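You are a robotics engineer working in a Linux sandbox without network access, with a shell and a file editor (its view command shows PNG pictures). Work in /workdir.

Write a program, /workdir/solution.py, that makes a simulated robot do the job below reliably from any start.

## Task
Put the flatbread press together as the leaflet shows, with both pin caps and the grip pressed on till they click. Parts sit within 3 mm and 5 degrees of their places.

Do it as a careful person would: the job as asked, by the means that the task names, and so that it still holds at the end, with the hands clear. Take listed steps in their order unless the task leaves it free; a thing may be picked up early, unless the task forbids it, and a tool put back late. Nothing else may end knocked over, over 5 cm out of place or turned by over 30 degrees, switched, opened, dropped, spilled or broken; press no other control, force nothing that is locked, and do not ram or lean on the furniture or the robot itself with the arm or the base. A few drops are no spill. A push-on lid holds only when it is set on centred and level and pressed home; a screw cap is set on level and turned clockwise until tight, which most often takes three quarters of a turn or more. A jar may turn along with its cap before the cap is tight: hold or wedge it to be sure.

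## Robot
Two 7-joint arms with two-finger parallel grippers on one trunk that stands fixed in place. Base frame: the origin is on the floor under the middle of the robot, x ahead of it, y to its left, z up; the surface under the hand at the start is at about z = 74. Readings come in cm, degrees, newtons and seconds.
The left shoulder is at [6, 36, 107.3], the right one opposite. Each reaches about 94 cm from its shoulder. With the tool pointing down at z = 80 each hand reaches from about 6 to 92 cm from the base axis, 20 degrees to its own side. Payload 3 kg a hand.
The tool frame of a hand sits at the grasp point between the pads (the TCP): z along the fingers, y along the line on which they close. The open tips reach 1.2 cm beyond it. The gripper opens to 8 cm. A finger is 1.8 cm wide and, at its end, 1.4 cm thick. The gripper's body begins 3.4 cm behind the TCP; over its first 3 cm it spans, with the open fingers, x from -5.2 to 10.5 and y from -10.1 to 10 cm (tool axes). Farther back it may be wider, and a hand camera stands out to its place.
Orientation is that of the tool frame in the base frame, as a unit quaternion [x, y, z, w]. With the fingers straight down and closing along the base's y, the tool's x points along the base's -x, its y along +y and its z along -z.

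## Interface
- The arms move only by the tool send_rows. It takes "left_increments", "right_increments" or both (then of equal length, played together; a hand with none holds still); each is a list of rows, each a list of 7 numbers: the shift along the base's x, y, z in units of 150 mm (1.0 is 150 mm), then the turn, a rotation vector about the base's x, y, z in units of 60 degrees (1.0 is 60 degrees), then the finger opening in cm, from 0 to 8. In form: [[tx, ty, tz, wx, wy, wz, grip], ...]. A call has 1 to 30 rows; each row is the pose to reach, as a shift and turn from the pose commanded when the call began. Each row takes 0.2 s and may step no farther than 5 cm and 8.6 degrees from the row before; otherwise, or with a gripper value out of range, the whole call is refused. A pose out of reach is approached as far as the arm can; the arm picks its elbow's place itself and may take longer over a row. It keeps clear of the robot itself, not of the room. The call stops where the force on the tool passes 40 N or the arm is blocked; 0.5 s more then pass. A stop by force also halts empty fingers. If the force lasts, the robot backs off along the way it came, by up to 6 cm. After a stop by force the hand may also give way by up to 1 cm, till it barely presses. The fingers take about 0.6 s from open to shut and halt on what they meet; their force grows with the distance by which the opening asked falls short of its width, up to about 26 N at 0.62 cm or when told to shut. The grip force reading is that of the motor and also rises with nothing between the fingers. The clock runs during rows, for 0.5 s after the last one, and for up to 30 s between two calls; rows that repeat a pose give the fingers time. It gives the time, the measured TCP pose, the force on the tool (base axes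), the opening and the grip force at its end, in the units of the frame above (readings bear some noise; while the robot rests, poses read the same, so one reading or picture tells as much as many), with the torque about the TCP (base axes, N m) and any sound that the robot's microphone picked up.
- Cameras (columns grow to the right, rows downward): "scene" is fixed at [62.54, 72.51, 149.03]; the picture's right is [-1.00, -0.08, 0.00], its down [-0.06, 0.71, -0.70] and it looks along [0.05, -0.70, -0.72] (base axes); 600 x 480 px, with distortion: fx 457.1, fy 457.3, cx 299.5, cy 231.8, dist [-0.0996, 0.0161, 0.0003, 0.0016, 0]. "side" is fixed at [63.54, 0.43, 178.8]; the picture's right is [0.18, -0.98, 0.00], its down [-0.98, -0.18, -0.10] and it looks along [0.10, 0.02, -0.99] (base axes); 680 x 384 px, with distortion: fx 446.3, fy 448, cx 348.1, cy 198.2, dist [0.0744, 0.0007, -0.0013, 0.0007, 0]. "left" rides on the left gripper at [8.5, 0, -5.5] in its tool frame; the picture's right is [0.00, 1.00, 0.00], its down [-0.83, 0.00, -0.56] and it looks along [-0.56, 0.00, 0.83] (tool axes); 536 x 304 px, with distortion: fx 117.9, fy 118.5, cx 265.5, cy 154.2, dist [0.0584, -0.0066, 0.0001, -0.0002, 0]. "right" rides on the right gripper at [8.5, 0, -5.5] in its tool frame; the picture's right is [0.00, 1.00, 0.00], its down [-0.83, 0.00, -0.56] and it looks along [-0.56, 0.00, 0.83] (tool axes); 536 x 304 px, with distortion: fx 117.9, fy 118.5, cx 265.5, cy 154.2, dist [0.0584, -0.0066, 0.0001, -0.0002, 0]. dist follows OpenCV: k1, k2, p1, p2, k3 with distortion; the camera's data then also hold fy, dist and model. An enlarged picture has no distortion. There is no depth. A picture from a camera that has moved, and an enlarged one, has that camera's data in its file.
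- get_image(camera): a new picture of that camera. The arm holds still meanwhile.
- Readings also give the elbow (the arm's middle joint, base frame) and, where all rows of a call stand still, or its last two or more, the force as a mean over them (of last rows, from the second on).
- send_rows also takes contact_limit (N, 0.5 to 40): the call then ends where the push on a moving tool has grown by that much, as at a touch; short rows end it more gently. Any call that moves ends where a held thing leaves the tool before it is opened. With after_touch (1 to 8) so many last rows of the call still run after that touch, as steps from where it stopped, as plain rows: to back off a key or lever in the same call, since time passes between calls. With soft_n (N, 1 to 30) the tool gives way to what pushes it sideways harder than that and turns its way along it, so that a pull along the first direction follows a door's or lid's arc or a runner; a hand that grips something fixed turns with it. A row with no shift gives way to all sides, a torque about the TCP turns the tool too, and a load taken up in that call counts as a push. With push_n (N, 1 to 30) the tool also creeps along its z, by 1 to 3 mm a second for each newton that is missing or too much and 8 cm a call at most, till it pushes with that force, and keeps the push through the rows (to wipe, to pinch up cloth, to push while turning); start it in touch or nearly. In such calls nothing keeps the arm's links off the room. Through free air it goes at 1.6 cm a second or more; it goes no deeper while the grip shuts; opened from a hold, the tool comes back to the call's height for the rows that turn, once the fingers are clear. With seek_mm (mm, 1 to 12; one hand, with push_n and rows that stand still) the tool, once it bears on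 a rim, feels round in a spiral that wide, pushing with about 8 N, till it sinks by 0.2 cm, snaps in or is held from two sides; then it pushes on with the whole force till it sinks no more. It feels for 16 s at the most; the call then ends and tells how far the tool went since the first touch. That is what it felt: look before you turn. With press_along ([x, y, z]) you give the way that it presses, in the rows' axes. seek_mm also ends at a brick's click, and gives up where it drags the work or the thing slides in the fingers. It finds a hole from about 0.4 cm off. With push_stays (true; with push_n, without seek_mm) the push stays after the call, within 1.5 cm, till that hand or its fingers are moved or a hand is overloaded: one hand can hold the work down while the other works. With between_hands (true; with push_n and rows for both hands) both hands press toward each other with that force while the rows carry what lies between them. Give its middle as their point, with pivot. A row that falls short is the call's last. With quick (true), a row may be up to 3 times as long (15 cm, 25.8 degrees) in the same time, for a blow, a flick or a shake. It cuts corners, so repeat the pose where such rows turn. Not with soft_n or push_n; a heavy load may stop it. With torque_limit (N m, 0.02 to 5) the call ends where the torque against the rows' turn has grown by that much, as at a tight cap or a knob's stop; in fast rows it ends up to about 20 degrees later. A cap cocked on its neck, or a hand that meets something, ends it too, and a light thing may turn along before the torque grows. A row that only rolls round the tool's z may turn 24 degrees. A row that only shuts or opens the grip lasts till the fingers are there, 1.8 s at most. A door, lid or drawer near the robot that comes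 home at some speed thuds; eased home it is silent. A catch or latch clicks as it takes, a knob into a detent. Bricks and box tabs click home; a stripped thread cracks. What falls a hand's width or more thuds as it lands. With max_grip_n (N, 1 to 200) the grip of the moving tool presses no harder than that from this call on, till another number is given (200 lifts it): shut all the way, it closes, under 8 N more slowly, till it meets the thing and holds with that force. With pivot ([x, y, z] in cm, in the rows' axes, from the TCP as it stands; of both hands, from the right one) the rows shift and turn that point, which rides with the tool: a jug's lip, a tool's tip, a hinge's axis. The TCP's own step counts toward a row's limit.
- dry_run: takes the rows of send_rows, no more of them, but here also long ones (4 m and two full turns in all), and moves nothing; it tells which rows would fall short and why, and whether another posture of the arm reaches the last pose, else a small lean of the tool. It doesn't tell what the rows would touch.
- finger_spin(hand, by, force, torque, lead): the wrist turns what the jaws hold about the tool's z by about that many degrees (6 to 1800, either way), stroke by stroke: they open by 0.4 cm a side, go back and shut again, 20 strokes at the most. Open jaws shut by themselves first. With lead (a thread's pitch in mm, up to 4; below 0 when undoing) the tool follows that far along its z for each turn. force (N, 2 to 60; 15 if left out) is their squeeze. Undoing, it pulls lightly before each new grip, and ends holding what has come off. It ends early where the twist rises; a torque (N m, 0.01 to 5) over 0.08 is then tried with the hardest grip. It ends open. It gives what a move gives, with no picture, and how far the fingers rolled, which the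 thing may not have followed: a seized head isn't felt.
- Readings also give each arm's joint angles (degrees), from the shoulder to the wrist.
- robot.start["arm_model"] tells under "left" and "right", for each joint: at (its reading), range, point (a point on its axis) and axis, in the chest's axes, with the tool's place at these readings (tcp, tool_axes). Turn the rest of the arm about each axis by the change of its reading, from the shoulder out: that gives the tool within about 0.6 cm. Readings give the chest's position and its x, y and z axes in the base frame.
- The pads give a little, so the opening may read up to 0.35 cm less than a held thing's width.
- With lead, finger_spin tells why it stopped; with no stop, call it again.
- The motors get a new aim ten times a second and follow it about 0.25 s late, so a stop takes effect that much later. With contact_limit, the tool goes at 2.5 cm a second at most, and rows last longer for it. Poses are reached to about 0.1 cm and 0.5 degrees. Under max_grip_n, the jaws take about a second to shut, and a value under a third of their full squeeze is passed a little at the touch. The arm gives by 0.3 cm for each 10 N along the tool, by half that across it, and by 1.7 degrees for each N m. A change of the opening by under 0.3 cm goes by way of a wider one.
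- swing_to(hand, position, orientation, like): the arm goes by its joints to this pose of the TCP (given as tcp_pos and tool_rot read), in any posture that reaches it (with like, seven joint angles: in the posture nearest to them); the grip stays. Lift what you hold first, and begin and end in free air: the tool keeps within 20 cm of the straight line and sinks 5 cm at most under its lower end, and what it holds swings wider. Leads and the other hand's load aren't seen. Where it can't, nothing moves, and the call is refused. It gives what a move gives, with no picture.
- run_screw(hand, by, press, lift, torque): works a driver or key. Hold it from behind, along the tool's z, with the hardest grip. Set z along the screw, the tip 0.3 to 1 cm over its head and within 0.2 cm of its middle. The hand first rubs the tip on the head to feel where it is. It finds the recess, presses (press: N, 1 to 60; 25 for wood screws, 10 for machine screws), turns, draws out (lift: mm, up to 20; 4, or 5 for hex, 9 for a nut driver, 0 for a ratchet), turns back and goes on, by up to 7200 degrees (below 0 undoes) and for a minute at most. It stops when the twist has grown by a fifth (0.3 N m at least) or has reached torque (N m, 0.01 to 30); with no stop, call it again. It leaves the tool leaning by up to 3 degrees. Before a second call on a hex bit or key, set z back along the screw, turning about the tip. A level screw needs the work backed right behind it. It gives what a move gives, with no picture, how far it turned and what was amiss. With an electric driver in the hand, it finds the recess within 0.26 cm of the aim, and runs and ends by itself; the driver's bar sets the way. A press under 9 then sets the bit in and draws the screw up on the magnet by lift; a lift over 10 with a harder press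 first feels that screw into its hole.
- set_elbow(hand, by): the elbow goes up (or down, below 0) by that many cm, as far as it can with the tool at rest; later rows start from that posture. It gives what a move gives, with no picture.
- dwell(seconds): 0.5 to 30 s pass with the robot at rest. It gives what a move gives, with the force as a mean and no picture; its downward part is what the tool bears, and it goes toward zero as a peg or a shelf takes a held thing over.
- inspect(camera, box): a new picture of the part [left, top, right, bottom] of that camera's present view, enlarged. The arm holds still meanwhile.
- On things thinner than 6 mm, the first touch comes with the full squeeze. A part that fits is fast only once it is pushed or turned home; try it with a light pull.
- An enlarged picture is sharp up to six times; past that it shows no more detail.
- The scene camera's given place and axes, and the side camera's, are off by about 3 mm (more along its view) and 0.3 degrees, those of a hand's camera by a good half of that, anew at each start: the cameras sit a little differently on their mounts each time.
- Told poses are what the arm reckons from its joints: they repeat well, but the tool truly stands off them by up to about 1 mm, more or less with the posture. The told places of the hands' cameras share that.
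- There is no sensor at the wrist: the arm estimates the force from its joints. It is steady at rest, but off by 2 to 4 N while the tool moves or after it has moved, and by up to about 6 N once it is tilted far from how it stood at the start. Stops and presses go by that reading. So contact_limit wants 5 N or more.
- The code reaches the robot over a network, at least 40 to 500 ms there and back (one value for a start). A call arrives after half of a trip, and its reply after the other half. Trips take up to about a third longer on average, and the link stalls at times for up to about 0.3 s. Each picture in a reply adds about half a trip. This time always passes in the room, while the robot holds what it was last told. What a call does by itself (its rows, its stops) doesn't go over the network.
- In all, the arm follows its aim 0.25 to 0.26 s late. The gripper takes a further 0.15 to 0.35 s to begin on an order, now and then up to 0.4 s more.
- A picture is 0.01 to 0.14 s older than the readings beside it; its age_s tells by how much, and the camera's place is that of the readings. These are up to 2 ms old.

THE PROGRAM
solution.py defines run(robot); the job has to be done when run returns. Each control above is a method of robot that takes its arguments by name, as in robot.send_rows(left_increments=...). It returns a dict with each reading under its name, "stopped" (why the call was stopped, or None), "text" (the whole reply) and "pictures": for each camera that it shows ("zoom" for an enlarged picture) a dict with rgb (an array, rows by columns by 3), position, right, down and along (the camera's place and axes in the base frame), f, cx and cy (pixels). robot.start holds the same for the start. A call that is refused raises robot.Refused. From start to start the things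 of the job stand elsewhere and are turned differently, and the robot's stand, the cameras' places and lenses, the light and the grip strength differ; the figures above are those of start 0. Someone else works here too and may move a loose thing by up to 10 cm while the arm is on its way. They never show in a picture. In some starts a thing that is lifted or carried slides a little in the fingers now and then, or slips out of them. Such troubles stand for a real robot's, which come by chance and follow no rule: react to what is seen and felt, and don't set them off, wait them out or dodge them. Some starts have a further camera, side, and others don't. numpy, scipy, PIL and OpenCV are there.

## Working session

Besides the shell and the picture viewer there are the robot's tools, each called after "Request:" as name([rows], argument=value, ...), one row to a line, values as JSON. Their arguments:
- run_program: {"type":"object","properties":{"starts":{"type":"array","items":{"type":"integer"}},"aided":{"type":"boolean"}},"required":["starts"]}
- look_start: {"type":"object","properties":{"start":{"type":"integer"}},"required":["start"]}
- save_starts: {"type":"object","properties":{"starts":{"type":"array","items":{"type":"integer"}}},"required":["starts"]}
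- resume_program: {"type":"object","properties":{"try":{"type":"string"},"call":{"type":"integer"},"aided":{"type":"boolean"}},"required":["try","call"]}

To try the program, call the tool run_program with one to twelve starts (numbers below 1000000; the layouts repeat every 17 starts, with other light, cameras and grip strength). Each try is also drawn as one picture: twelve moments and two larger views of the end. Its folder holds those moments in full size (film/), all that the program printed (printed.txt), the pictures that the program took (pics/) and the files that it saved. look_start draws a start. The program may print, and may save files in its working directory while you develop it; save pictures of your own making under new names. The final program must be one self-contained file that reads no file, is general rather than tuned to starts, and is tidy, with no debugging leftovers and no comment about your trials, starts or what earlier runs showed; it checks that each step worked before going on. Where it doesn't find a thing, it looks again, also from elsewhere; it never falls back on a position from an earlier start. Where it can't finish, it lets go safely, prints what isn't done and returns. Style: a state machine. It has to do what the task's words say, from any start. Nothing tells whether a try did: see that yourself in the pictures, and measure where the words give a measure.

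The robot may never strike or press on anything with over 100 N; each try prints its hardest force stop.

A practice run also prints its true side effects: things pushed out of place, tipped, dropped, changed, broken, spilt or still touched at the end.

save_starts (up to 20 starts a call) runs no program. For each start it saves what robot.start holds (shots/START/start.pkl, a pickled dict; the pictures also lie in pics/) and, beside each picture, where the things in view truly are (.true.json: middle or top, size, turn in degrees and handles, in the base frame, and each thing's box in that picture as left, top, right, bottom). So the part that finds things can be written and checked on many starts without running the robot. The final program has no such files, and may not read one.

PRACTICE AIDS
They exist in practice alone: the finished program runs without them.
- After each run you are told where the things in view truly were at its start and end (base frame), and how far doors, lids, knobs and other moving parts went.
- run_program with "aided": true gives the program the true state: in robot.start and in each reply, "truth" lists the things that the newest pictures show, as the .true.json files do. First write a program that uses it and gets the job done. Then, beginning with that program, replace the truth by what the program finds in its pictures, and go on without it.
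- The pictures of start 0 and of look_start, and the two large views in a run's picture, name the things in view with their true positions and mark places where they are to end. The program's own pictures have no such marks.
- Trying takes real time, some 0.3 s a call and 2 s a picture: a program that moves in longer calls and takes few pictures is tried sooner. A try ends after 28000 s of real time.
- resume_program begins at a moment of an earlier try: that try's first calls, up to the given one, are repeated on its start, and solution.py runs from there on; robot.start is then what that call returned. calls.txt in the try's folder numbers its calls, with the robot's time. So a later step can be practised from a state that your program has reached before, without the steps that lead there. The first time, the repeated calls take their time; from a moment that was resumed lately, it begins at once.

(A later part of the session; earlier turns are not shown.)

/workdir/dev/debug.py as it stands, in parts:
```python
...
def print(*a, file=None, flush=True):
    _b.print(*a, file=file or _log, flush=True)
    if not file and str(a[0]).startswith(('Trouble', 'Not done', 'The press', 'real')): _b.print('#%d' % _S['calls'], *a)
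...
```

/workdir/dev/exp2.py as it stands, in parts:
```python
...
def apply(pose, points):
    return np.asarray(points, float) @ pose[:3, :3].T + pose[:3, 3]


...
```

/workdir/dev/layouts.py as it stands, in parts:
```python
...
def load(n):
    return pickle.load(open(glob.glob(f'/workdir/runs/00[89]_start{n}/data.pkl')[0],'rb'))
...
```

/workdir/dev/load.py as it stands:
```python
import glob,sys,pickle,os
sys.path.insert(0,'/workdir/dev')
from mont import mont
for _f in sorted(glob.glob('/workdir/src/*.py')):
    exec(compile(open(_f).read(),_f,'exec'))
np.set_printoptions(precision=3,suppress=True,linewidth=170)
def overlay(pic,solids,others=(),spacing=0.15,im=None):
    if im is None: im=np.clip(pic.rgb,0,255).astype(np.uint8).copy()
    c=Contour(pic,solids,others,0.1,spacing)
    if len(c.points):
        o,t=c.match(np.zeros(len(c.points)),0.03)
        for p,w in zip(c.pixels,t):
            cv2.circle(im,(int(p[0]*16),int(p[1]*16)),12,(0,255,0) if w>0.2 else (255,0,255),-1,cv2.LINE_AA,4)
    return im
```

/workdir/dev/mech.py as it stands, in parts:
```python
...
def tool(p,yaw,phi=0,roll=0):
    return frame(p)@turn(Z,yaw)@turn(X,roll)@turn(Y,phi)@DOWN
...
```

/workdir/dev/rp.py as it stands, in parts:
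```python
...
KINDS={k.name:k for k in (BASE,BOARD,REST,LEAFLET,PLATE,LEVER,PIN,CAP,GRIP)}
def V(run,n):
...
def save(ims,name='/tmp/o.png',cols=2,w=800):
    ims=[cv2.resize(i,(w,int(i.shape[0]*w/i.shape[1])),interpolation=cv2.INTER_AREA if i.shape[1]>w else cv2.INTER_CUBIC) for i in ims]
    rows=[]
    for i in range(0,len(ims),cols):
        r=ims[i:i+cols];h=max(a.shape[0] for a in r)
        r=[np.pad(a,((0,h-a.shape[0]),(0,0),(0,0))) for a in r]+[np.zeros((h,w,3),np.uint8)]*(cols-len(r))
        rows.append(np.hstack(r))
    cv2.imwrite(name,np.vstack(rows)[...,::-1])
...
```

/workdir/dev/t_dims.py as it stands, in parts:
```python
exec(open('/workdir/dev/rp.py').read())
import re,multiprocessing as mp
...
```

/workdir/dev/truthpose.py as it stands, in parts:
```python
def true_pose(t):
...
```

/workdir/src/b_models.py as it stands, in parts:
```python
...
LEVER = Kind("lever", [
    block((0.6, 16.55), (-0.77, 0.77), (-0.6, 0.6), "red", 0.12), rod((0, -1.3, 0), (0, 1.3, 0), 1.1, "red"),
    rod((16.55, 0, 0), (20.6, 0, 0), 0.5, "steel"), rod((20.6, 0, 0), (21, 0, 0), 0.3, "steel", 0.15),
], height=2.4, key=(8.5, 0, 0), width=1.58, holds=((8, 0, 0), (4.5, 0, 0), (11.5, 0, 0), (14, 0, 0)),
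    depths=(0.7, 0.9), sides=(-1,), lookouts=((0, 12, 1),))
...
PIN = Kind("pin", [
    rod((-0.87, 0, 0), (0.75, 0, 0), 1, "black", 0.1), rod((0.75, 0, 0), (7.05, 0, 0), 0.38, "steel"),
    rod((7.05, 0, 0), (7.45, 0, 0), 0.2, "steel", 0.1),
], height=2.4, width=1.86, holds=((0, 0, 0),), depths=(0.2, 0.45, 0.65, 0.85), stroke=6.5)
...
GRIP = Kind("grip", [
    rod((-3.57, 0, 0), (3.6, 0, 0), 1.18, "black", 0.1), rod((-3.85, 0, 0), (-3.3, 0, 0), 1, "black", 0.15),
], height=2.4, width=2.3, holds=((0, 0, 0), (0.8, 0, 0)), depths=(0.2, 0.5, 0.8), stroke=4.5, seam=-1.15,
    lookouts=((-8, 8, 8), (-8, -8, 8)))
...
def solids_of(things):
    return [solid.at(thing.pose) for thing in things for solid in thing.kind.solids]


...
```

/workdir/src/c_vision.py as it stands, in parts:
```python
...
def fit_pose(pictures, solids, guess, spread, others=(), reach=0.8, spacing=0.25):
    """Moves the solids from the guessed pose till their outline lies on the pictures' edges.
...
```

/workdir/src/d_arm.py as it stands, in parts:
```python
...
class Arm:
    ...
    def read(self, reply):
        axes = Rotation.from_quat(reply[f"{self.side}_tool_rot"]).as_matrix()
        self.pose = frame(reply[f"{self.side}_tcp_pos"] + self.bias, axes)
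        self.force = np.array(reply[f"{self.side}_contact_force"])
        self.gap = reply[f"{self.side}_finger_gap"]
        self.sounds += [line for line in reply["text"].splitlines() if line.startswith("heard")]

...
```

View /workdir/runs/038_start122/film.png

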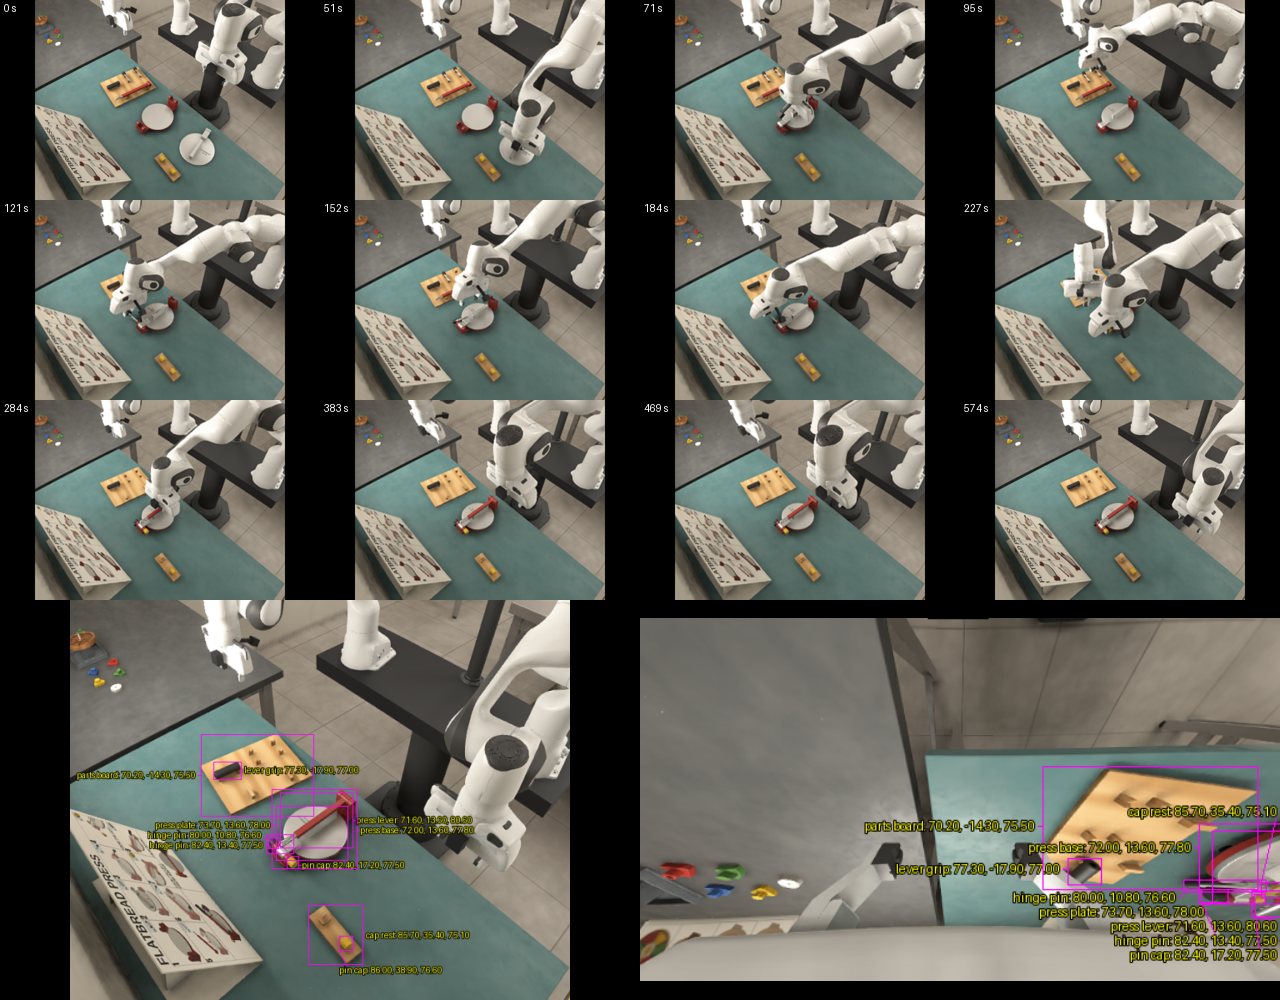

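```bash
cd /workdir && python3 - <<'E'
exec(open('/workdir/dev/rp.py').read())
ims=[]
for n in (60,67,73,79,90,102,108,119,121):
    im=cv2.imread('/workdir/runs/038_start122/pics/%03d_zoom.png'%n)[...,::-1].copy()
    cv2.putText(im,str(n),(10,40),0,1.2,(255,0,255),2);ims.append(im)
save(ims,cols=3,w=560)
E
cat src/c_vision.py | sed -n 1,215p
```

```text
# ---------------------------------------------------------------- pictures

def shades(rgb):
    """Redness, yellowness and log brightness of white-balanced pixels."""
    r, g, b = np.moveaxis(rgb, -1, 0)
    return np.array([(r - g) / (r + g + 20), (g - b) / (g + b + 20), np.log((r + g + b) / 3 + 10)])


def ramp(value, zero, one):
    return np.clip((value - zero) / (one - zero), 0, 1)


def off_table(shade):
    """How unlike the teal table top a shade is."""
    return ramp(shade[0], -0.07, -0.025)


def colour_likeness(colour, shade):
    red, yellow, light = shade
    if colour == "red":
        return ramp(red - yellow, 0.04, 0.14)
    if colour == "yellow":
        return ramp(yellow, 0.16, 0.36)
    if colour == "black":
        return ramp(np.hypot(red, yellow), 0.2, 0.1) * ramp(light, 5.45, 5.1)
    return ramp(np.hypot(red, yellow), 0.36, 0.24)


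def edge_likeness(colour, inside, outside):
    """How much a step between two shades looks like the border of a thing of that colour."""
    red, yellow, light = inside - outside
    if colour == "red":
        step = ramp(red, 0.04, 0.18)
    elif colour == "yellow":
        step = np.maximum(ramp(yellow, 0.05, 0.18), ramp(light, 0.45, 0.8))
    elif colour == "wood":
        step = ramp(red + yellow, 0.02, 0.12)
    elif colour == "black":
        step = np.maximum(ramp(np.hypot(red, yellow), 0.03, 0.12), ramp(-light, 0.1, 0.5))
    else:
        step = np.maximum(ramp(np.hypot(red, yellow), 0.02, 0.09), 0.8 * ramp(np.abs(light), 0.04, 0.3))
    return step * colour_likeness(colour, inside)


class Picture:
    """A white-balanced picture, its camera, and what is known to stand in its way."""

    def __init__(self, data, pose=None, gains=(1, 1, 1), screens=()):
        self.rgb = cv2.GaussianBlur(data["rgb"] * np.float32(gains), (0, 0), 0.7)
        self.pose = self.told_pose(data) if pose is None else pose
        self.focal = np.array([data["f"], data.get("fy", data["f"])])
        self.centre = np.array([data["cx"], data["cy"]])
        self.lens = data.get("dist", (0, 0))
        self.size = np.array(self.rgb.shape[1::-1])
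        self.screens = list(screens)
        self.shades = shades(self.rgb)

    @property
    def eye(self):
        return self.pose[:3, 3]

    @staticmethod
    def told_pose(data):
        axes = np.column_stack([data["right"], data["down"], data["along"]])
        return frame(data["position"], Rotation.from_matrix(axes).as_matrix())

    def project(self, points):
        local = (np.asarray(points, float) - self.eye) @ self.pose[:3, :3]
        flat = local[..., :2] / np.maximum(local[..., 2:], 1e-3)
        square = np.minimum(np.sum(flat ** 2, axis=-1, keepdims=True), 6.0)
        return flat * (1 + self.lens[0] * square + self.lens[1] * square ** 2) * self.focal + self.centre

    def contains(self, pixels, margin=3):
        return np.all((pixels > margin) & (pixels < self.size - 1 - margin), axis=-1)

    def shows(self, points, others=()):
        """Which of the points lie in the picture with nothing known in front of them."""
        shown = self.contains(self.project(points))
        for screen in (*self.screens, *others):
            shown &= screen.hit(self.eye, unit(points - self.eye)) > np.linalg.norm(points - self.eye, axis=1)
        return shown

    def shade_at(self, points):
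        pixels = np.clip(self.project(points) + 0.5, 0, self.size - 1).astype(int)
        return self.shades[:, pixels[..., 1], pixels[..., 0]]

    def sample(self, pixels):
        flat = np.float32(pixels).reshape(len(pixels), -1, 2)
        rgb = cv2.remap(self.rgb, flat, None, cv2.INTER_LINEAR, borderMode=cv2.BORDER_REPLICATE)
        return rgb.reshape(*pixels.shape[:-1], 3)


def silhouette(solids, others, eye, spacing, margin):
    """The outline of the solids where it is in view, with their colour inside it and another outside.

    Gives points, outward normals and colours. The margin is an angle as seen from the eye.
    """
    outlines = [solid.outline(eye, spacing) for solid in solids if solid.colour]
    everything = sorted(solids, key=lambda solid: not solid.colour) + list(others)
    palette = np.array([solid.colour for solid in everything])
    points, normals = (np.concatenate(a) for a in zip(*outlines))
    owner = np.repeat(np.arange(len(outlines)), [len(outline[0]) for outline in outlines])
    depth = np.linalg.norm(points - eye, axis=1)
    front = ray_depths(everything, eye, points)
    front[owner, np.arange(len(owner))] = np.inf
    keep = front.min(axis=0) > depth - 0.02
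    for side in (-1, 1):
        beside = ray_depths(everything, eye, points + side * (margin * depth + 0.06)[:, None] * normals)
        nearest, colour = beside.min(axis=0), palette[beside.argmin(axis=0)]
        alike = colour == palette[owner]
        keep &= np.isinf(nearest) | (alike if side < 0 else ~alike & (colour != "") & (nearest > depth - 0.3))
    return points[keep], normals[keep], palette[owner[keep]]


class Contour:
    """The outline of some solids in a picture, and the edges found across it."""

    def __init__(self, picture, solids, others, reach, spacing):
        points, normals, colours = silhouette(solids, [*others, *picture.screens], picture.eye,
                                              spacing, 2.5 / picture.focal[0])
        keep = picture.contains(picture.project(points), 5)
        self.points, self.normals = points[keep], normals[keep]
        self.pixels = picture.project(self.points)
        self.scale, self.across = np.zeros(0), np.zeros((0, 2))
        self.offsets = self.weights = np.zeros((0, 1))
        if keep.any():
            self._search(picture, colours[keep], reach)

    def _search(self, picture, colours, reach):
        tangents = unit(np.cross(self.normals, self.points - picture.eye))
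        tangents = unit(picture.project(self.points + 0.01 * tangents) - self.pixels)
        across = tangents[:, ::-1] * (1, -1)
        moved = picture.project(self.points + 0.01 * self.normals) - self.pixels
        scale = np.sum(moved * across, axis=1) / 0.01
        self.across, self.scale = across * np.sign(scale)[:, None], np.abs(scale)
        span = int(np.clip(reach * np.median(self.scale), 4, 80))
        steps = np.arange(-span - 3, span + 4)
        lines = self.pixels[:, None] + steps[:, None] * self.across[:, None]
        rgb = np.mean([picture.sample(lines + k * tangents[:, None]) for k in (-1.5, 0, 1.5)], axis=0)
        slope = np.linalg.norm(rgb[:, 3:-1] - rgb[:, 1:-3], axis=2)
        before, here, after = slope[:, :-2], slope[:, 1:-1], slope[:, 2:]
        peaks = (here > before) & (here >= after) & (here > 5)
        fine = 0.5 * (after - before) / np.maximum(2 * here - before - after, 1e-6)
        self.offsets = (steps[3:-3] + np.clip(fine, -0.5, 0.5)) / self.scale[:, None]
        inside, outside = (rgb[:, :-6] + rgb[:, 1:-5]) / 2, (rgb[:, 6:] + rgb[:, 5:-1]) / 2
        sharp = ramp(here / (np.linalg.norm(outside - inside, axis=2) + 1), 0.2, 0.45)
        self.weights = peaks * sharp
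        for colour in set(colours):
            rows = colours == colour
            self.weights[rows] *= edge_likeness(colour, shades(inside[rows]), shades(outside[rows]))

    def match(self, expected, width):
        """For each point, the offset of the edge near the expected one, and the trust in it."""
        width = np.maximum(width, 1.0 / self.scale)[:, None]
        near = self.weights * np.exp(-0.5 * ((self.offsets - expected[:, None]) / width) ** 2)
        sharp = near ** 2
        return np.sum(sharp * self.offsets, axis=1) / (sharp.sum(axis=1) + 1e-9), near.max(axis=1)


Fit = collections.namedtuple("Fit", "pose quality seen weakest", defaults=(None, 0.0, 0.0, 0.0))
COMPASS = np.array([(math.cos(a), math.sin(a)) for a in np.radians(range(0, 360, 15))])


def best_fit(fits):
    return max(fits, key=lambda fit: fit.quality)


def fit_pose(pictures, solids, guess, spread, others=(), reach=0.8, spacing=0.25):
    """Moves the solids from the guessed pose till their outline lies on the pictures' edges.

    spread tells how far the guess may be off: cm along, then degrees about, its own axes.
    The quality is the share of the outline that found an edge, weakest that share on its
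    worst side, and seen the number of its points in view.
    """
    spread = np.maximum(np.r_[spread[:3], np.radians(spread[3:])], 1e-5)
    to_own = np.kron(np.eye(2), guess[:3, :3].T)
    stiffness = to_own.T @ np.diag(spread ** -2.0) @ to_own
    pose, total, trust = guess, np.zeros(6), np.zeros(0)
    for width in np.geomspace(reach / 2, 0.03, 5):
        contours = [Contour(p, placed(solids, pose), others, 2.5 * width, spacing) for p in pictures]
        slopes = [np.hstack([c.normals, np.cross(c.points - pose[:3, 3], c.normals)]) for c in contours]
        stacked = np.vstack(slopes)
        if len(stacked) < 6:
            return Fit(guess)
        noise = 1.0 / np.concatenate([c.scale for c in contours]) + width
        step = np.zeros(6)
        for _ in range(5):
            matches = [c.match(s @ step, width) for c, s in zip(contours, slopes)]
            offsets, trust = (np.concatenate(a) for a in zip(*matches))
            weighted = stacked.T * trust / noise ** 2
            step = np.linalg.solve(weighted @ stacked + stiffness, weighted @ offsets - stiffness @ total)
        total += step
        pose = nudged(pose, step[:3], np.degrees(step[3:]))
    found = ramp(trust, 0.02, 0.3)
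    sides = COMPASS @ np.vstack([c.across for c in contours]).T > 0.7
    return Fit(pose, found.mean(), len(found), np.min((sides @ found + 1.6) / (sides.sum(axis=1) + 2)))


def table_grid(step, z):
    xs, ys = np.arange(52, 108, step), np.arange(-52, 62, step)
    return np.stack(np.meshgrid(xs, ys, [z]), axis=-1).reshape(-1, 3)


def unexplained(picture, kind, points, known):
    """Which of the points are neither in line with a known solid of the kind's colour nor on a drawing."""
    free = np.ones(len(points), bool)
    for solid in known:
        if solid.colour == kind.solids[0].colour:
            free &= np.isinf(solid.hit(picture.eye, unit(points - picture.eye)))
        elif solid.colour == "paper":
            free &= solid.distance(points) > 2.5
    return free


def likely_poses(picture, kind, posture, count, known=()):
```

View /tmp/o.png

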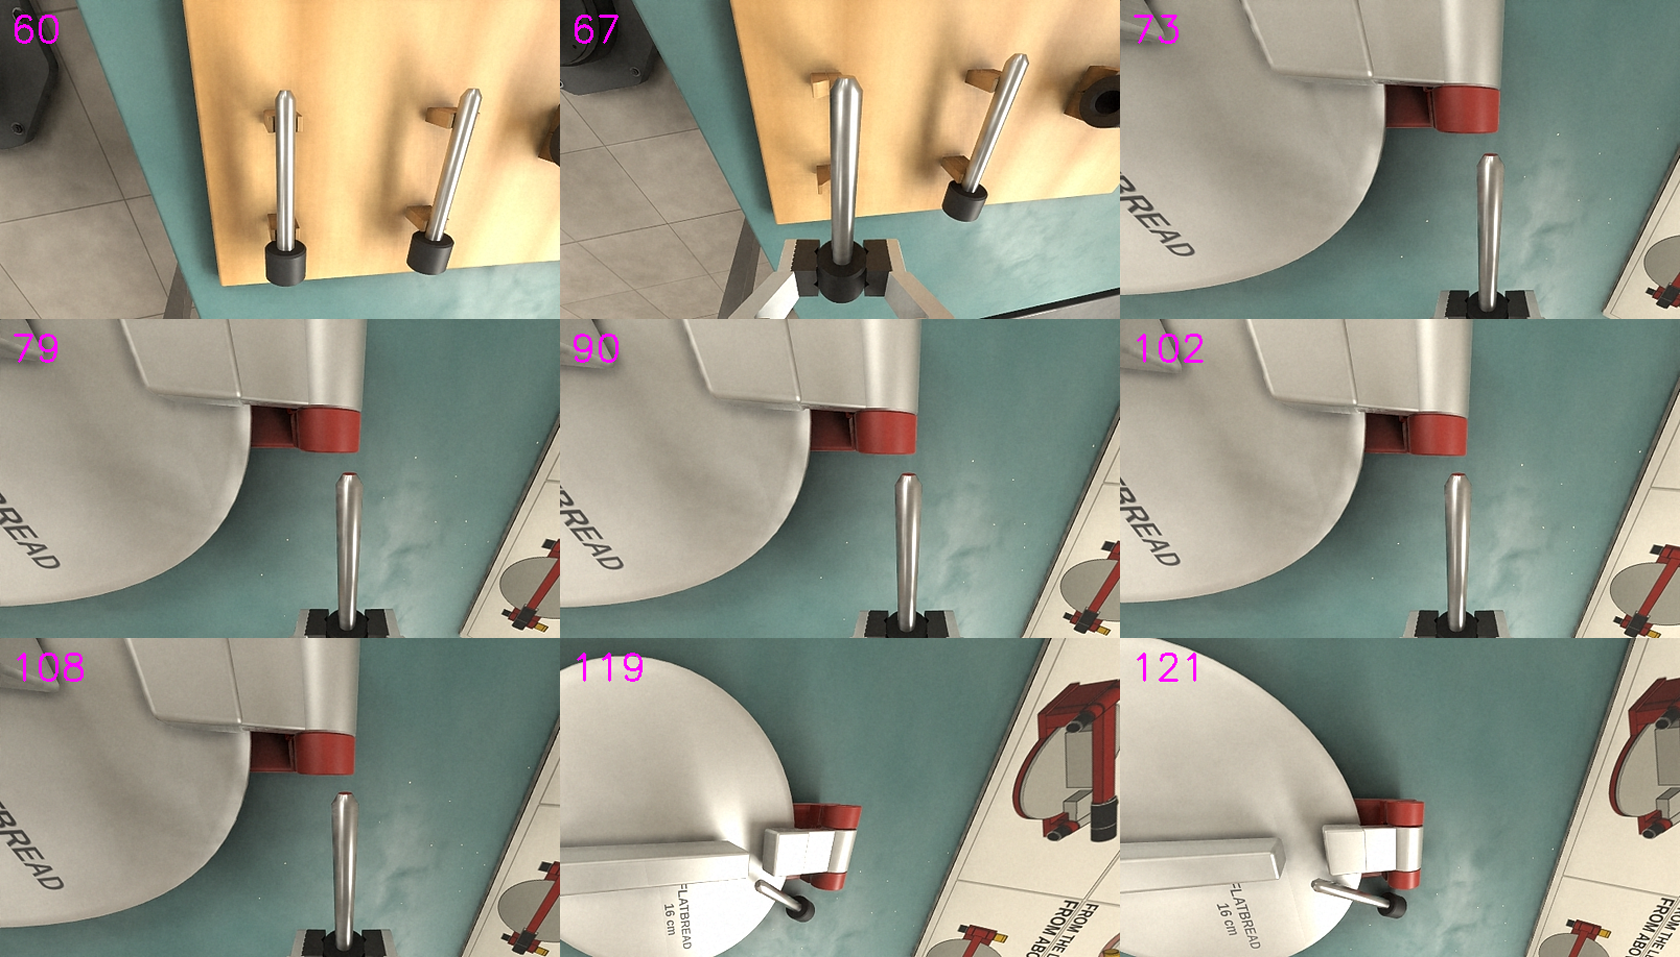

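```bash
cd /workdir; cat dev/truthpose.py dev/slides.py; ls -d runs/0{2,3}*/ | wc -l; python3 dev/slides.py 022 027 029 031 037 2>&1 | tail -70
```

```text
def true_pose(t):
    c=np.array(t['centre']);n=t['name'];h=t['yaw']+90
    R=turn(Z,h)
    if n=='press base': return BASE,shift(c[0],c[1],74)@R
    if n=='press plate': return PLATE,shift(c[0],c[1],74)@R@shift(-1.75)
    if n=='press lever': return LEVER,shift(*c)@R@shift(-9.95)
    if n=='parts board': return BOARD,shift(c[0],c[1],74)@R
    if n=='cap rest': return REST,shift(c[0],c[1],74)@R
    if n=='press leaflet': return LEAFLET,shift(c[0],c[1],74)@R@shift(-9.65)
    if n=='hinge pin': return PIN,shift(*c)@turn(Z,h+95.5)@shift(-3.25)
    if n=='pin cap': return CAP,shift(*c)@turn(Z,t['yaw']+180)
    if n=='lever grip': return GRIP,shift(*c)@turn(Z,h+180)
    return None,None
import sys,re,glob,numpy as np
for r in sys.argv[1:]:
  for f in sorted(glob.glob(f'/workdir/runs/{r}*/log.txt')):
    last=np.zeros(5)
    for l in open(f):
        m=re.match(r'\s+part v\d+ \S+ (\w+)',l)
        if m: kind=m[1]
        if '] pick' in l: last=np.zeros(5)
        m=re.match(r'\s+load (v\d+) q([\d.]+)\S+ off \[(.*?)\] h(\S+) p(\S+)(?: ERR \[(.*?)\])?',l)
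        if m:
            v=np.array([float(x) for x in m[3].split()]+[float(m[4]),float(m[5])]);e=np.abs([float(x) for x in (m[6] or '0').split()]).max()
            if np.abs(v-last)[:3].max()>.2 or np.abs(v-last)[3:].max()>2 or e>.33 or float(m[2])<.6: print(f.split('/')[3],kind,' '.join(l.split())[5:])
            last=v
85
022_start40 cap v33 q0.58/27 off [ 0.27 -0. 0.08] h0.0 p-0.9 ERR [0.11 0.04 0. ] (-172.0,88)
022_start40 cap v54 q0.80/33 off [ 0.08 0.01 -0.21] h0.0 p-0.3 ERR [ 0.09 -0.11 -0.01] (-173.0,90)
022_start40 grip v65 q0.96/90 off [-0.09 -0.01 0.22] h0.1 p0.4 ERR [-0.12 0.07 -0.13] (-93.0,91)
022_start50 lever v36 q0.95/254 off [-0.09 -0.03 -0.29] h0.1 p0.2 ERR [-0. -0.05 -0.11] (-89.0,90)
022_start50 cap v50 q0.76/33 off [-0.09 0.01 -0.22] h0.1 p-0.6 ERR [ 0. -0.12 0.07] (-173.0,90)
027_start61 lever v34 q0.95/246 off [-0.01 0.01 -0.23] h-0.0 p0.1 ERR [-0.04 0.02 -0.03] (-90.0,90)
027_start62 cap v36 q0.59/24 off [-0.02 0.01 -0.06] h-0.0 p-0.0 ERR [ 0.17 -0.04 0.12] (180.0,90)
027_start66 pin v20 q1.00/78 off [ 0.11 -0.01 0.11] h-0.2 p3.1 ERR [-0.04 0.05 -0.22] (-173.0,88)
027_start70 cap v28 q0.58/34 off [0.05 0. 0.04] h-0.0 p-0.1 ERR [ 0.02 -0.03 0.09] (-9.0,90)
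029_start73 grip v68 q0.54/82 off [ 0.1 0.04 -0.07] h-0.1 p8.0 ERR [ 4.1 -0.06 -0.19] (-89.0,91)
029_start74 grip v92 q0.96/86 off [-0.29 -0. 0.01] h-0.0 p1.3 ERR [-0.1 0.09 -0.08] (-92.0,92)
029_start77 pin v21 q0.90/84 off [ 0.08 0. -0.13] h-0.3 p2.8 ERR [ 0.04 0.07 -0.02] (178.0,91)
029_start79 cap v54 q0.82/45 off [-0.56 -0.01 -0.26] h0.0 p0.9 ERR [-0.02 -0.36 -0.17] (-3.0,89)
031_start80 lever v67 q0.94/222 off [ 0.02 -0. -0.04] h-0.3 p-0.8 ERR [-0.11 0.09 -0.36] (-103.0,90)
031_start82 plate v11 q0.99/393 off [-0.01 0.01 -0.24] h0.0 p-1.3 ERR [ 0. -0.04 -0.11] (-169.0,0)
031_start83 lever v71 q0.71/187 off [ 0.28 0.14 -1.16] h-1.1 p7.6 ERR [-0.11 0.17 -0.27] (-87.0,74)
031_start83 lever v72 q0.73/197 off [ 0.92 0.03 -2.19] h-0.2 p14.1 ERR [ 0.35 0.1 -0.35] (-88.0,76)
031_start83 lever v73 q0.76/197 off [ 0.93 0.01 -2.27] h-0.0 p14.5 ERR [ 0.41 0.12 -0.36] (-88.0,76)
031_start83 lever v74 q0.85/170 off [ 0.73 0. -2.4 ] h0.1 p15.0 ERR [ 0.11 0.11 -0.41] (-90.0,83)
031_start83 lever v75 q0.90/116 off [ 0.93 0.01 -2.46] h-0.1 p15.4 ERR [ 0.32 0.06 -0.43] (-90.0,83)
031_start85 lever v82 q0.72/169 off [-0.02 -0.03 -0.22] h0.0 p1.3 ERR [ 0.05 -0.14 -0.03] (88.0,91)
037_start112 grip v55 q0.89/72 off [ 0.04 -0. -0.33] h0.2 p-0.4 ERR [-0.19 -0.07 0.03] (-90.0,90)
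```

```bash
cd /workdir && cat > dev/t_load.py <<'E'
# in-hand estimate vs truth: python3 dev/t_load.py kind RUN..
exec(open('/workdir/dev/rp.py').read())
def pitch(T): return math.degrees(math.asin(np.clip(T[2,0],-1,1)))
name=sys.argv[1]
for r in sys.argv[2:]:
  for d in sorted(glob.glob(f'/workdir/runs/{r}*')):
    run=os.path.basename(d);nom=None
    for f in sorted(glob.glob(d+'/v*.pkl')):
        s=pickle.load(open(f,'rb'))
        if not s['load'] or s['load'][0]!=name: nom=None;continue
        if nom is None: nom=s['load'][1]
        if s['state']!='line_up': continue
        p=V(run,int(f[-7:-4]));k=KINDS[name];tool=s['tool'];oth=solids_of(p.world)
        off={PIN:3.25,LEVER:9.95,GRIP:-.15}.get(k,0)
        ts=[t for t in s['truth'] if true_pose(t)[0] is k]
        if not ts: continue
        c=apply(tool@nom,(off,0,0));t=min(ts,key=lambda t:np.linalg.norm(c-t['centre']))
        def show(T,q): return 'p%5.1f e%s q%.2f'%(pitch(T),np.array2string(apply(T,(off,0,0))-t['centre'],formatter={'float':lambda v:'%5.2f'%v}),q)
        chain=fit_pose([p],k.solids,tool@s['load'][1],(0.1,0.05,0.1,0,1.5,0.5),oth,spacing=.15)
        tight=fit_pose([p],k.solids,tool@nom,(0.1,0.05,0.03,0,0.2,0.5),oth,spacing=.15)
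        ml=chain
        for _ in range(5): ml=fit_pose([p],k.solids,ml.pose,(0.1,0.05,0.1,0,1.5,0.5),oth,spacing=.15)
        print(run[:3],run[9:].rjust(3),s['side'][0],'tip ' if nom[0,0]>0 else 'head','true%3d'%(t['tilt']-90),'| nom',show(tool@nom,0)[:-6],'| tight',show(tight.pose,tight.quality),'| chain',show(chain.pose,chain.quality),'| ml',show(ml.pose,ml.quality),flush=True)
E
python3 dev/t_load.py pin 022 027 029 031 037 | sort -k4,4 -s
```

```text
022  38 r head true  3 | nom p  0.7 e[-0.03 -0.05  0.08] | tight p  0.6 e[-0.05 -0.12  0.03] q0.49 | chain p -2.1 e[ 0.06  0.02 -0.18] q1.00 | ml p -2.2 e[ 0.06 -0.06 -0.17] q1.00
022  38 r head true  1 | nom p -0.0 e[ 0.09 -0.07 -0.19] | tight p -0.1 e[ 0.06 -0.02 -0.18] q1.00 | chain p -0.2 e[ 0.06  0.01 -0.19] q1.00 | ml p -0.6 e[ 0.07 -0.26 -0.08] q1.00
022  40 r head true  1 | nom p  0.5 e[ 0.03  0.04 -0.09] | tight p  0.5 e[ 0.03  0.16 -0.05] q0.98 | chain p  0.0 e[ 0.03  0.10 -0.04] q0.99 | ml p -0.5 e[ 0.03 -0.14  0.06] q1.00
022  46 r head true  0 | nom p -0.1 e[-0.01 -0.10 -0.12] | tight p -0.2 e[-0.05 -0.04 -0.09] q1.00 | chain p -0.1 e[-0.06 -0.04 -0.09] q1.00 | ml p -0.1 e[-0.07 -0.16 -0.05] q1.00
022  46 r head true  0 | nom p  0.6 e[-0.03 -0.03 -0.15] | tight p  0.5 e[-0.06  0.10 -0.12] q0.99 | chain p  0.1 e[-0.06  0.09 -0.12] q1.00 | ml p -0.2 e[-0.06 -0.17 -0.02] q1.00
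022  47 r head true  1 | nom p  0.0 e[ 0.07  0.05 -0.06] | tight p -0.2 e[ 0.01  0.11 -0.05] q1.00 | chain p -0.2 e[ 0.01  0.11 -0.04] q1.00 | ml p -0.3 e[-0.00 -0.04 -0.01] q1.00
022  47 r head true  1 | nom p -1.3 e[-0.02  0.07 -0.23] | tight p -1.0 e[-0.05  0.20 -0.16] q0.99 | chain p -0.7 e[-0.05  0.19 -0.14] q1.00 | ml p -1.0 e[-0.05 -0.06 -0.03] q0.99
022  48 r head true  1 | nom p  0.2 e[-0.06  0.11 -0.27] | tight p  0.1 e[-0.06  0.24 -0.23] q1.00 | chain p -0.1 e[-0.07  0.16 -0.20] q0.99 | ml p -0.2 e[-0.08  0.02 -0.16] q0.99
022  48 r head true  1 | nom p -0.1 e[-0.01 -0.02 -0.12] | tight p -0.2 e[-0.03  0.03 -0.10] q1.00 | chain p -0.1 e[-0.03  0.09 -0.13] q1.00 | ml p -0.5 e[-0.02 -0.18 -0.01] q1.00
022  49 r head true  0 | nom p -1.2 e[-0.02 -0.13 -0.11] | tight p -1.0 e[ 0.00 -0.18 -0.10] q0.92 | chain p -0.0 e[ 0.01  0.03 -0.12] q0.96 | ml p -0.1 e[ 0.00 -0.06 -0.10] q0.96
022  49 r head true  1 | nom p -0.9 e[ 0.02  0.05 -0.14] | tight p -0.8 e[ 0.03  0.07 -0.11] q1.00 | chain p -0.6 e[ 0.03  0.17 -0.14] q1.00 | ml p -1.0 e[ 0.03 -0.11 -0.03] q1.00
022   5 r head true  1 | nom p -0.5 e[-0.04  0.09 -0.05] | tight p -0.5 e[-0.03 -0.09 -0.09] q0.85 | chain p  0.6 e[-0.02  0.13 -0.12] q0.86 | ml p  2.5 e[-0.04  0.12 -0.02] q0.82
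022   5 r head true  1 | nom p -1.4 e[-0.04  0.11 -0.17] | tight p -1.3 e[-0.04  0.15 -0.14] q0.93 | chain p -0.4 e[-0.04  0.14 -0.09] q1.00 | ml p -0.8 e[-0.03 -0.11  0.01] q1.00
022  50 r head true  1 | nom p  0.1 e[-0.00 -0.01 -0.07] | tight p  0.2 e[-0.01 -0.08 -0.07] q0.94 | chain p  1.2 e[-0.00  0.05 -0.07] q0.94 | ml p  1.8 e[-0.03 -0.10  0.02] q0.93
022  50 r head true  1 | nom p -0.1 e[-0.03  0.06 -0.15] | tight p -0.2 e[-0.06  0.09 -0.15] q0.99 | chain p -0.5 e[-0.05  0.07 -0.15] q1.00 | ml p -0.9 e[-0.05 -0.17 -0.05] q1.00
027  61 r head true  1 | nom p -0.5 e[-0.03  0.01 -0.09] | tight p -0.5 e[-0.04  0.08 -0.06] q1.00 | chain p -0.6 e[-0.04  0.11 -0.07] q1.00 | ml p -0.9 e[-0.04 -0.15  0.04] q1.00
027  62 r head true  1 | nom p -1.2 e[-0.00  0.02  0.00] | tight p -1.2 e[-0.01 -0.12 -0.00] q0.95 | chain p  1.6 e[-0.02  0.10  0.03] q0.93 | ml p  1.7 e[-0.03  0.01  0.08] q0.91
027  62 r head true  1 | nom p -1.0 e[-0.00  0.01 -0.03] | tight p -0.9 e[-0.02 -0.03 -0.01] q1.00 | chain p -0.3 e[-0.02  0.13 -0.07] q1.00 | ml p -0.7 e[-0.02 -0.12  0.04] q1.00
027  63 r head true  1 | nom p  0.0 e[-0.03  0.03 -0.09] | tight p -0.0 e[-0.06  0.05 -0.08] q1.00 | chain p -0.0 e[-0.06  0.07 -0.08] q1.00 | ml p -0.1 e[-0.07 -0.07 -0.04] q1.00
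027  63 r head true  1 | nom p  0.5 e[ 0.06  0.00 -0.17] | tight p  0.5 e[ 0.05  0.16 -0.13] q0.94 | chain p -0.3 e[ 0.05  0.07 -0.13] q1.00 | ml p -0.7 e[ 0.05 -0.17 -0.03] q1.00
027  64 r head true  1 | nom p  0.2 e[-0.03  0.10 -0.18] | tight p  0.3 e[-0.02  0.23 -0.14] q0.96 | chain p -0.3 e[-0.02  0.16 -0.14] q0.97 | ml p -0.7 e[-0.04 -0.01 -0.07] q0.97
027  64 r head true  1 | nom p  0.3 e[ 0.04  0.03 -0.11] | tight p  0.3 e[ 0.04  0.18 -0.07] q0.96 | chain p -0.4 e[ 0.04  0.10 -0.06] q1.00 | ml p -0.8 e[ 0.04 -0.16  0.04] q1.00
027  65 r head true  0 | nom p -0.3 e[-0.01 -0.03 -0.02] | tight p -0.3 e[ 0.02 -0.21 -0.06] q1.00 | chain p -0.1 e[ 0.04  0.06 -0.14] q1.00 | ml p -0.2 e[ 0.04 -0.05 -0.11] q1.00
027  65 r head true  1 | nom p -1.0 e[ 0.05 -0.03 -0.11] | tight p -0.8 e[ 0.03 -0.04 -0.07] q1.00 | chain p  0.3 e[ 0.03  0.09 -0.09] q1.00 | ml p -0.2 e[ 0.03 -0.16  0.02] q1.00
027  66 r head true  1 | nom p -3.2 e[-0.03 -0.03 -0.52] | tight p -3.1 e[ 0.00  0.25 -0.44] q0.69 | chain p -0.1 e[-0.13  0.07 -0.20] q1.00 | ml p -0.3 e[-0.14 -0.10 -0.14] q1.00
027  66 r head true  1 | nom p  0.3 e[-0.14 -0.11 -0.19] | tight p  0.3 e[-0.12  0.00 -0.16] q1.00 | chain p  0.1 e[-0.12  0.04 -0.19] q1.00 | ml p -0.3 e[-0.12 -0.16 -0.11] q1.00
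027  67 r head true  1 | nom p  0.0 e[ 0.02  0.00 -0.12] | tight p  0.1 e[ 0.02  0.15 -0.08] q0.99 | chain p  0.2 e[ 0.02  0.17 -0.08] q0.99 | ml p  0.2 e[ 0.00 -0.00  0.01] q0.99
027  67 r head true  1 | nom p -0.9 e[ 0.06  0.10 -0.21] | tight p -0.8 e[ 0.04  0.19 -0.17] q1.00 | chain p  0.0 e[ 0.04  0.18 -0.11] q1.00 | ml p  2.0 e[ 0.05  0.07  0.05] q0.95
027  68 r head true  1 | nom p  0.1 e[-0.08  0.02 -0.04] | tight p -0.1 e[-0.07  0.06 -0.03] q1.00 | chain p -0.3 e[-0.07  0.09 -0.05] q1.00 | ml p -0.6 e[-0.06 -0.15  0.04] q1.00
027  69 r head true  0 | nom p  1.4 e[-0.13 -0.20 -0.07] | tight p  1.2 e[-0.17 -0.32 -0.12] q0.61 | chain p  0.2 e[-0.05 -0.08 -0.28] q1.00 | ml p  0.2 e[-0.05 -0.06 -0.28] q1.00
027  69 r head true  0 | nom p  1.4 e[-0.08 -0.13  0.08] | tight p  1.4 e[-0.04 -0.31  0.06] q0.46 | chain p -0.3 e[ 0.05  0.01 -0.24] q1.00 | ml p -0.3 e[ 0.05  0.02 -0.25] q1.00
027  69 r head true  1 | nom p  1.7 e[-0.18 -0.16  0.10] | tight p  1.7 e[-0.16 -0.37  0.06] q0.55 | chain p -0.9 e[-0.02  0.01 -0.30] q1.00 | ml p -1.0 e[-0.02  0.00 -0.30] q1.00
027  69 r head true  2 | nom p  2.6 e[-0.20 -0.13  0.27] | tight p  2.6 e[-0.24 -0.20  0.24] q0.30 | chain p -0.8 e[-0.01  0.11 -0.25] q1.00 | ml p -1.0 e[-0.01  0.13 -0.27] q0.91
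027  69 r head true  1 | nom p -1.3 e[ 0.05 -0.15 -0.38] | tight p -1.2 e[ 0.05  0.03 -0.32] q0.93 | chain p -0.2 e[ 0.05  0.01 -0.24] q1.00 | ml p -0.6 e[ 0.05 -0.26 -0.13] q1.00
027  70 r head true  1 | nom p -0.3 e[ 0.11  0.02 -0.14] | tight p -0.4 e[ 0.05  0.10 -0.07] q0.92 | chain p -0.2 e[ 0.02  0.02 -0.03] q0.99 | ml p -0.2 e[ 0.02  0.00 -0.02] q0.99
027  70 r head true  1 | nom p -0.0 e[-0.04  0.01 -0.10] | tight p -0.1 e[-0.02  0.08 -0.08] q1.00 | chain p -0.2 e[-0.02  0.10 -0.09] q0.99 | ml p -0.6 e[-0.02 -0.16  0.02] q0.99
027  71 r head true  1 | nom p -0.6 e[ 0.02  0.01 -0.21] | tight p -0.5 e[ 0.01  0.08 -0.18] q1.00 | chain p -0.3 e[ 0.01  0.12 -0.19] q0.99 | ml p -0.7 e[ 0.01 -0.15 -0.07] q0.99
027  72 r head true  0 | nom p  0.7 e[ 0.00  0.05 -0.06] | tight p  0.8 e[ 0.01  0.00 -0.06] q0.98 | chain p  0.1 e[ 0.04  0.11 -0.14] q1.00 | ml p -0.0 e[ 0.02 -0.01 -0.10] q1.00
027  72 r head true  1 | nom p -0.7 e[-0.00  0.09 -0.09] | tight p -0.7 e[-0.02  0.03 -0.08] q1.00 | chain p -0.4 e[-0.03  0.19 -0.16] q1.00 | ml p -0.8 e[-0.02 -0.06 -0.05] q1.00
029  73 r head true  1 | nom p  0.2 e[-0.03  0.02 -0.16] | tight p  0.2 e[-0.04  0.12 -0.13] q0.96 | chain p -0.5 e[-0.04  0.06 -0.13] q0.99 | ml p -0.8 e[-0.05 -0.10 -0.09] q0.99
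029  73 r head true  1 | nom p -0.1 e[-0.01 -0.05 -0.17] | tight p -0.2 e[ 0.01  0.06 -0.15] q0.99 | chain p -0.4 e[ 0.00  0.08 -0.17] q1.00 | ml p -0.8 e[ 0.00 -0.18 -0.06] q1.00
029  74 r head true  1 | nom p -0.9 e[-0.08  0.10 -0.22] | tight p -0.7 e[-0.08  0.19 -0.17] q0.99 | chain p  1.6 e[-0.07  0.20 -0.05] q0.96 | ml p  2.2 e[-0.07  0.13  0.02] q0.95
029  75 r head true  0 | nom p -0.5 e[ 0.02 -0.11 -0.16] | tight p -0.4 e[ 0.00 -0.09 -0.14] q0.99 | chain p -0.1 e[ 0.01  0.03 -0.16] q0.99 | ml p -0.1 e[ 0.00 -0.04 -0.14] q0.98
029  75 r head true  1 | nom p  0.2 e[ 0.01 -0.10 -0.15] | tight p  0.1 e[ 0.00  0.09 -0.11] q0.99 | chain p -0.3 e[ 0.00  0.07 -0.10] q0.99 | ml p -0.6 e[ 0.00 -0.19  0.00] q1.00
029  76 r head true  1 | nom p -0.5 e[ 0.02  0.03  0.01] | tight p -0.4 e[ 0.01 -0.07  0.00] q1.00 | chain p  0.4 e[ 0.01  0.05 -0.01] q0.99 | ml p  0.1 e[ 0.00 -0.10  0.03] q0.99
029  76 r head true  1 | nom p  0.2 e[ 0.07  0.01 -0.10] | tight p  0.2 e[ 0.07  0.12 -0.08] q0.96 | chain p -0.4 e[ 0.07  0.12 -0.10] q1.00 | ml p -0.7 e[ 0.07 -0.15  0.01] q1.00
029  77 r head true  1 | nom p -0.6 e[ 0.04 -0.01 -0.05] | tight p -0.6 e[ 0.04 -0.04 -0.05] q0.90 | chain p  2.0 e[ 0.03  0.10  0.02] q0.89 | ml p  2.8 e[ 0.01  0.04  0.08] q0.90
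029  77 r head true  1 | nom p -1.2 e[ 0.06  0.05 -0.15] | tight p -1.0 e[ 0.07 -0.03 -0.13] q1.00 | chain p -0.7 e[ 0.07  0.04 -0.15] q1.00 | ml p -1.1 e[ 0.08 -0.23 -0.03] q1.00
029  79 r head true  1 | nom p -1.0 e[-0.07  0.08 -0.28] | tight p -1.0 e[-0.08  0.25 -0.25] q0.99 | chain p  0.6 e[-0.12  0.21 -0.13] q1.00 | ml p  1.6 e[-0.14  0.17 -0.06] q0.99
029  79 r head true  0 | nom p  0.0 e[-0.05  0.09 -0.22] | tight p  0.1 e[-0.08  0.22 -0.18] q1.00 | chain p  1.8 e[-0.08  0.18 -0.06] q1.00 | ml p  2.3 e[-0.09  0.11  0.00] q0.99
031  80 r head true  0 | nom p -0.4 e[-0.07  0.21 -0.16] | tight p -0.3 e[-0.07  0.14 -0.15] q1.00 | chain p  0.0 e[-0.08  0.10 -0.13] q1.00 | ml p -0.1 e[-0.09 -0.04 -0.09] q1.00
031  81 r head true  0 | nom p -1.9 e[ 0.20  0.02 -0.39] | tight p -1.8 e[ 0.19  0.21 -0.33] q0.72 | chain p  0.4 e[ 0.10  0.01 -0.14] q0.98 | ml p  0.3 e[ 0.08 -0.14 -0.10] q0.96
031  81 r head true  0 | nom p -0.1 e[ 0.04  0.03 -0.02] | tight p -0.1 e[ 0.08 -0.09 -0.03] q1.00 | chain p  0.0 e[ 0.08 -0.04 -0.05] q1.00 | ml p -0.2 e[ 0.08 -0.23  0.03] q1.00
031  82 r head true  0 | nom p -0.0 e[ 0.02 -0.02 -0.18] | tight p -0.0 e[-0.03 -0.06 -0.18] q0.99 | chain p  0.2 e[-0.03 -0.07 -0.17] q0.99 | ml p  0.1 e[-0.04 -0.17 -0.14] q1.00
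031  82 r head true  1 | nom p -0.1 e[ 0.04  0.06 -0.04] | tight p -0.2 e[ 0.01 -0.09 -0.06] q1.00 | chain p -0.2 e[ 0.02 -0.07 -0.08] q1.00 | ml p -0.5 e[ 0.02 -0.26  0.01] q1.00
031  83 r head true  0 | nom p -0.6 e[ 0.10  0.06 -0.29] | tight p -0.7 e[ 0.04  0.19 -0.24] q0.92 | chain p  0.1 e[ 0.02  0.03 -0.15] q0.99 | ml p  0.0 e[ 0.01 -0.09 -0.12] q0.98
031  83 r head true  0 | nom p -0.1 e[ 0.04  0.01 -0.10] | tight p -0.1 e[ 0.01  0.01 -0.08] q1.00 | chain p -0.1 e[ 0.01 -0.01 -0.07] q0.99 | ml p -0.3 e[ 0.01 -0.19 -0.00] q1.00
031  84 r head true  0 | nom p -0.6 e[ 0.04 -0.02 -0.14] | tight p -0.7 e[ 0.01 -0.01 -0.13] q0.94 | chain p  0.8 e[-0.01 -0.07 -0.01] q0.94 | ml p  0.9 e[-0.03 -0.20  0.05] q0.95
031  85 r head true  1 | nom p -0.7 e[ 0.03  0.06 -0.06] | tight p -0.5 e[ 0.00 -0.12 -0.05] q1.00 | chain p -0.1 e[ 0.00 -0.06 -0.08] q1.00 | ml p -0.4 e[ 0.01 -0.28  0.02] q1.00
037 112 r head true  1 | nom p -0.8 e[-0.02  0.06 -0.07] | tight p -0.6 e[-0.03 -0.02 -0.05] q1.00 | chain p -0.3 e[-0.03 -0.00 -0.05] q0.99 | ml p -0.6 e[-0.02 -0.20  0.03] q0.99
022  40 l tip  true  0 | nom p -0.7 e[ 0.02  0.03 -0.03] | tight p -0.5 e[ 0.06 -0.00 -0.02] q0.92 | chain p  0.9 e[ 0.02  0.02  0.07] q0.92 | ml p  2.3 e[-0.00  0.05  0.13] q0.91
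027  61 l tip  true  0 | nom p -0.7 e[-0.03 -0.08 -0.04] | tight p -0.6 e[-0.01 -0.01 -0.04] q0.92 | chain p  1.2 e[-0.04  0.02  0.06] q0.91 | ml p  2.7 e[-0.06  0.05  0.14] q0.91
027  68 l tip  true  0 | nom p -0.1 e[-0.06  0.15  0.04] | tight p -0.1 e[-0.07  0.20  0.03] q0.92 | chain p -1.0 e[-0.05  0.00 -0.11] q0.92 | ml p -2.7 e[ 0.01 -0.17 -0.27] q0.93
027  71 l tip  true  1 | nom p -1.4 e[ 0.10  0.17 -0.25] | tight p -1.3 e[ 0.12  0.05 -0.24] q0.82 | chain p  0.6 e[ 0.06  0.15  0.06] q0.96 | ml p  1.6 e[ 0.04  0.18  0.11] q0.95
029  74 l tip  true  1 | nom p -0.0 e[ 0.05 -0.05 -0.06] | tight p  0.1 e[ 0.03 -0.08 -0.06] q0.94 | chain p  0.8 e[ 0.01  0.09  0.05] q0.94 | ml p  1.8 e[-0.01  0.14  0.12] q0.93
031  85 l tip  true  0 | nom p -0.1 e[-0.02  0.00 -0.09] | tight p -0.1 e[-0.00 -0.01 -0.10] q0.86 | chain p -1.2 e[ 0.05 -0.25 -0.28] q0.91 | ml p -2.4 e[ 0.09 -0.36 -0.39] q0.92
037 112 l tip  true  1 | nom p -1.7 e[-0.06 -0.19 -0.10] | tight p -1.5 e[-0.02 -0.10 -0.08] q0.85 | chain p  1.0 e[-0.06 -0.03  0.06] q0.92 | ml p  2.0 e[-0.08 -0.01  0.12] q0.89
```

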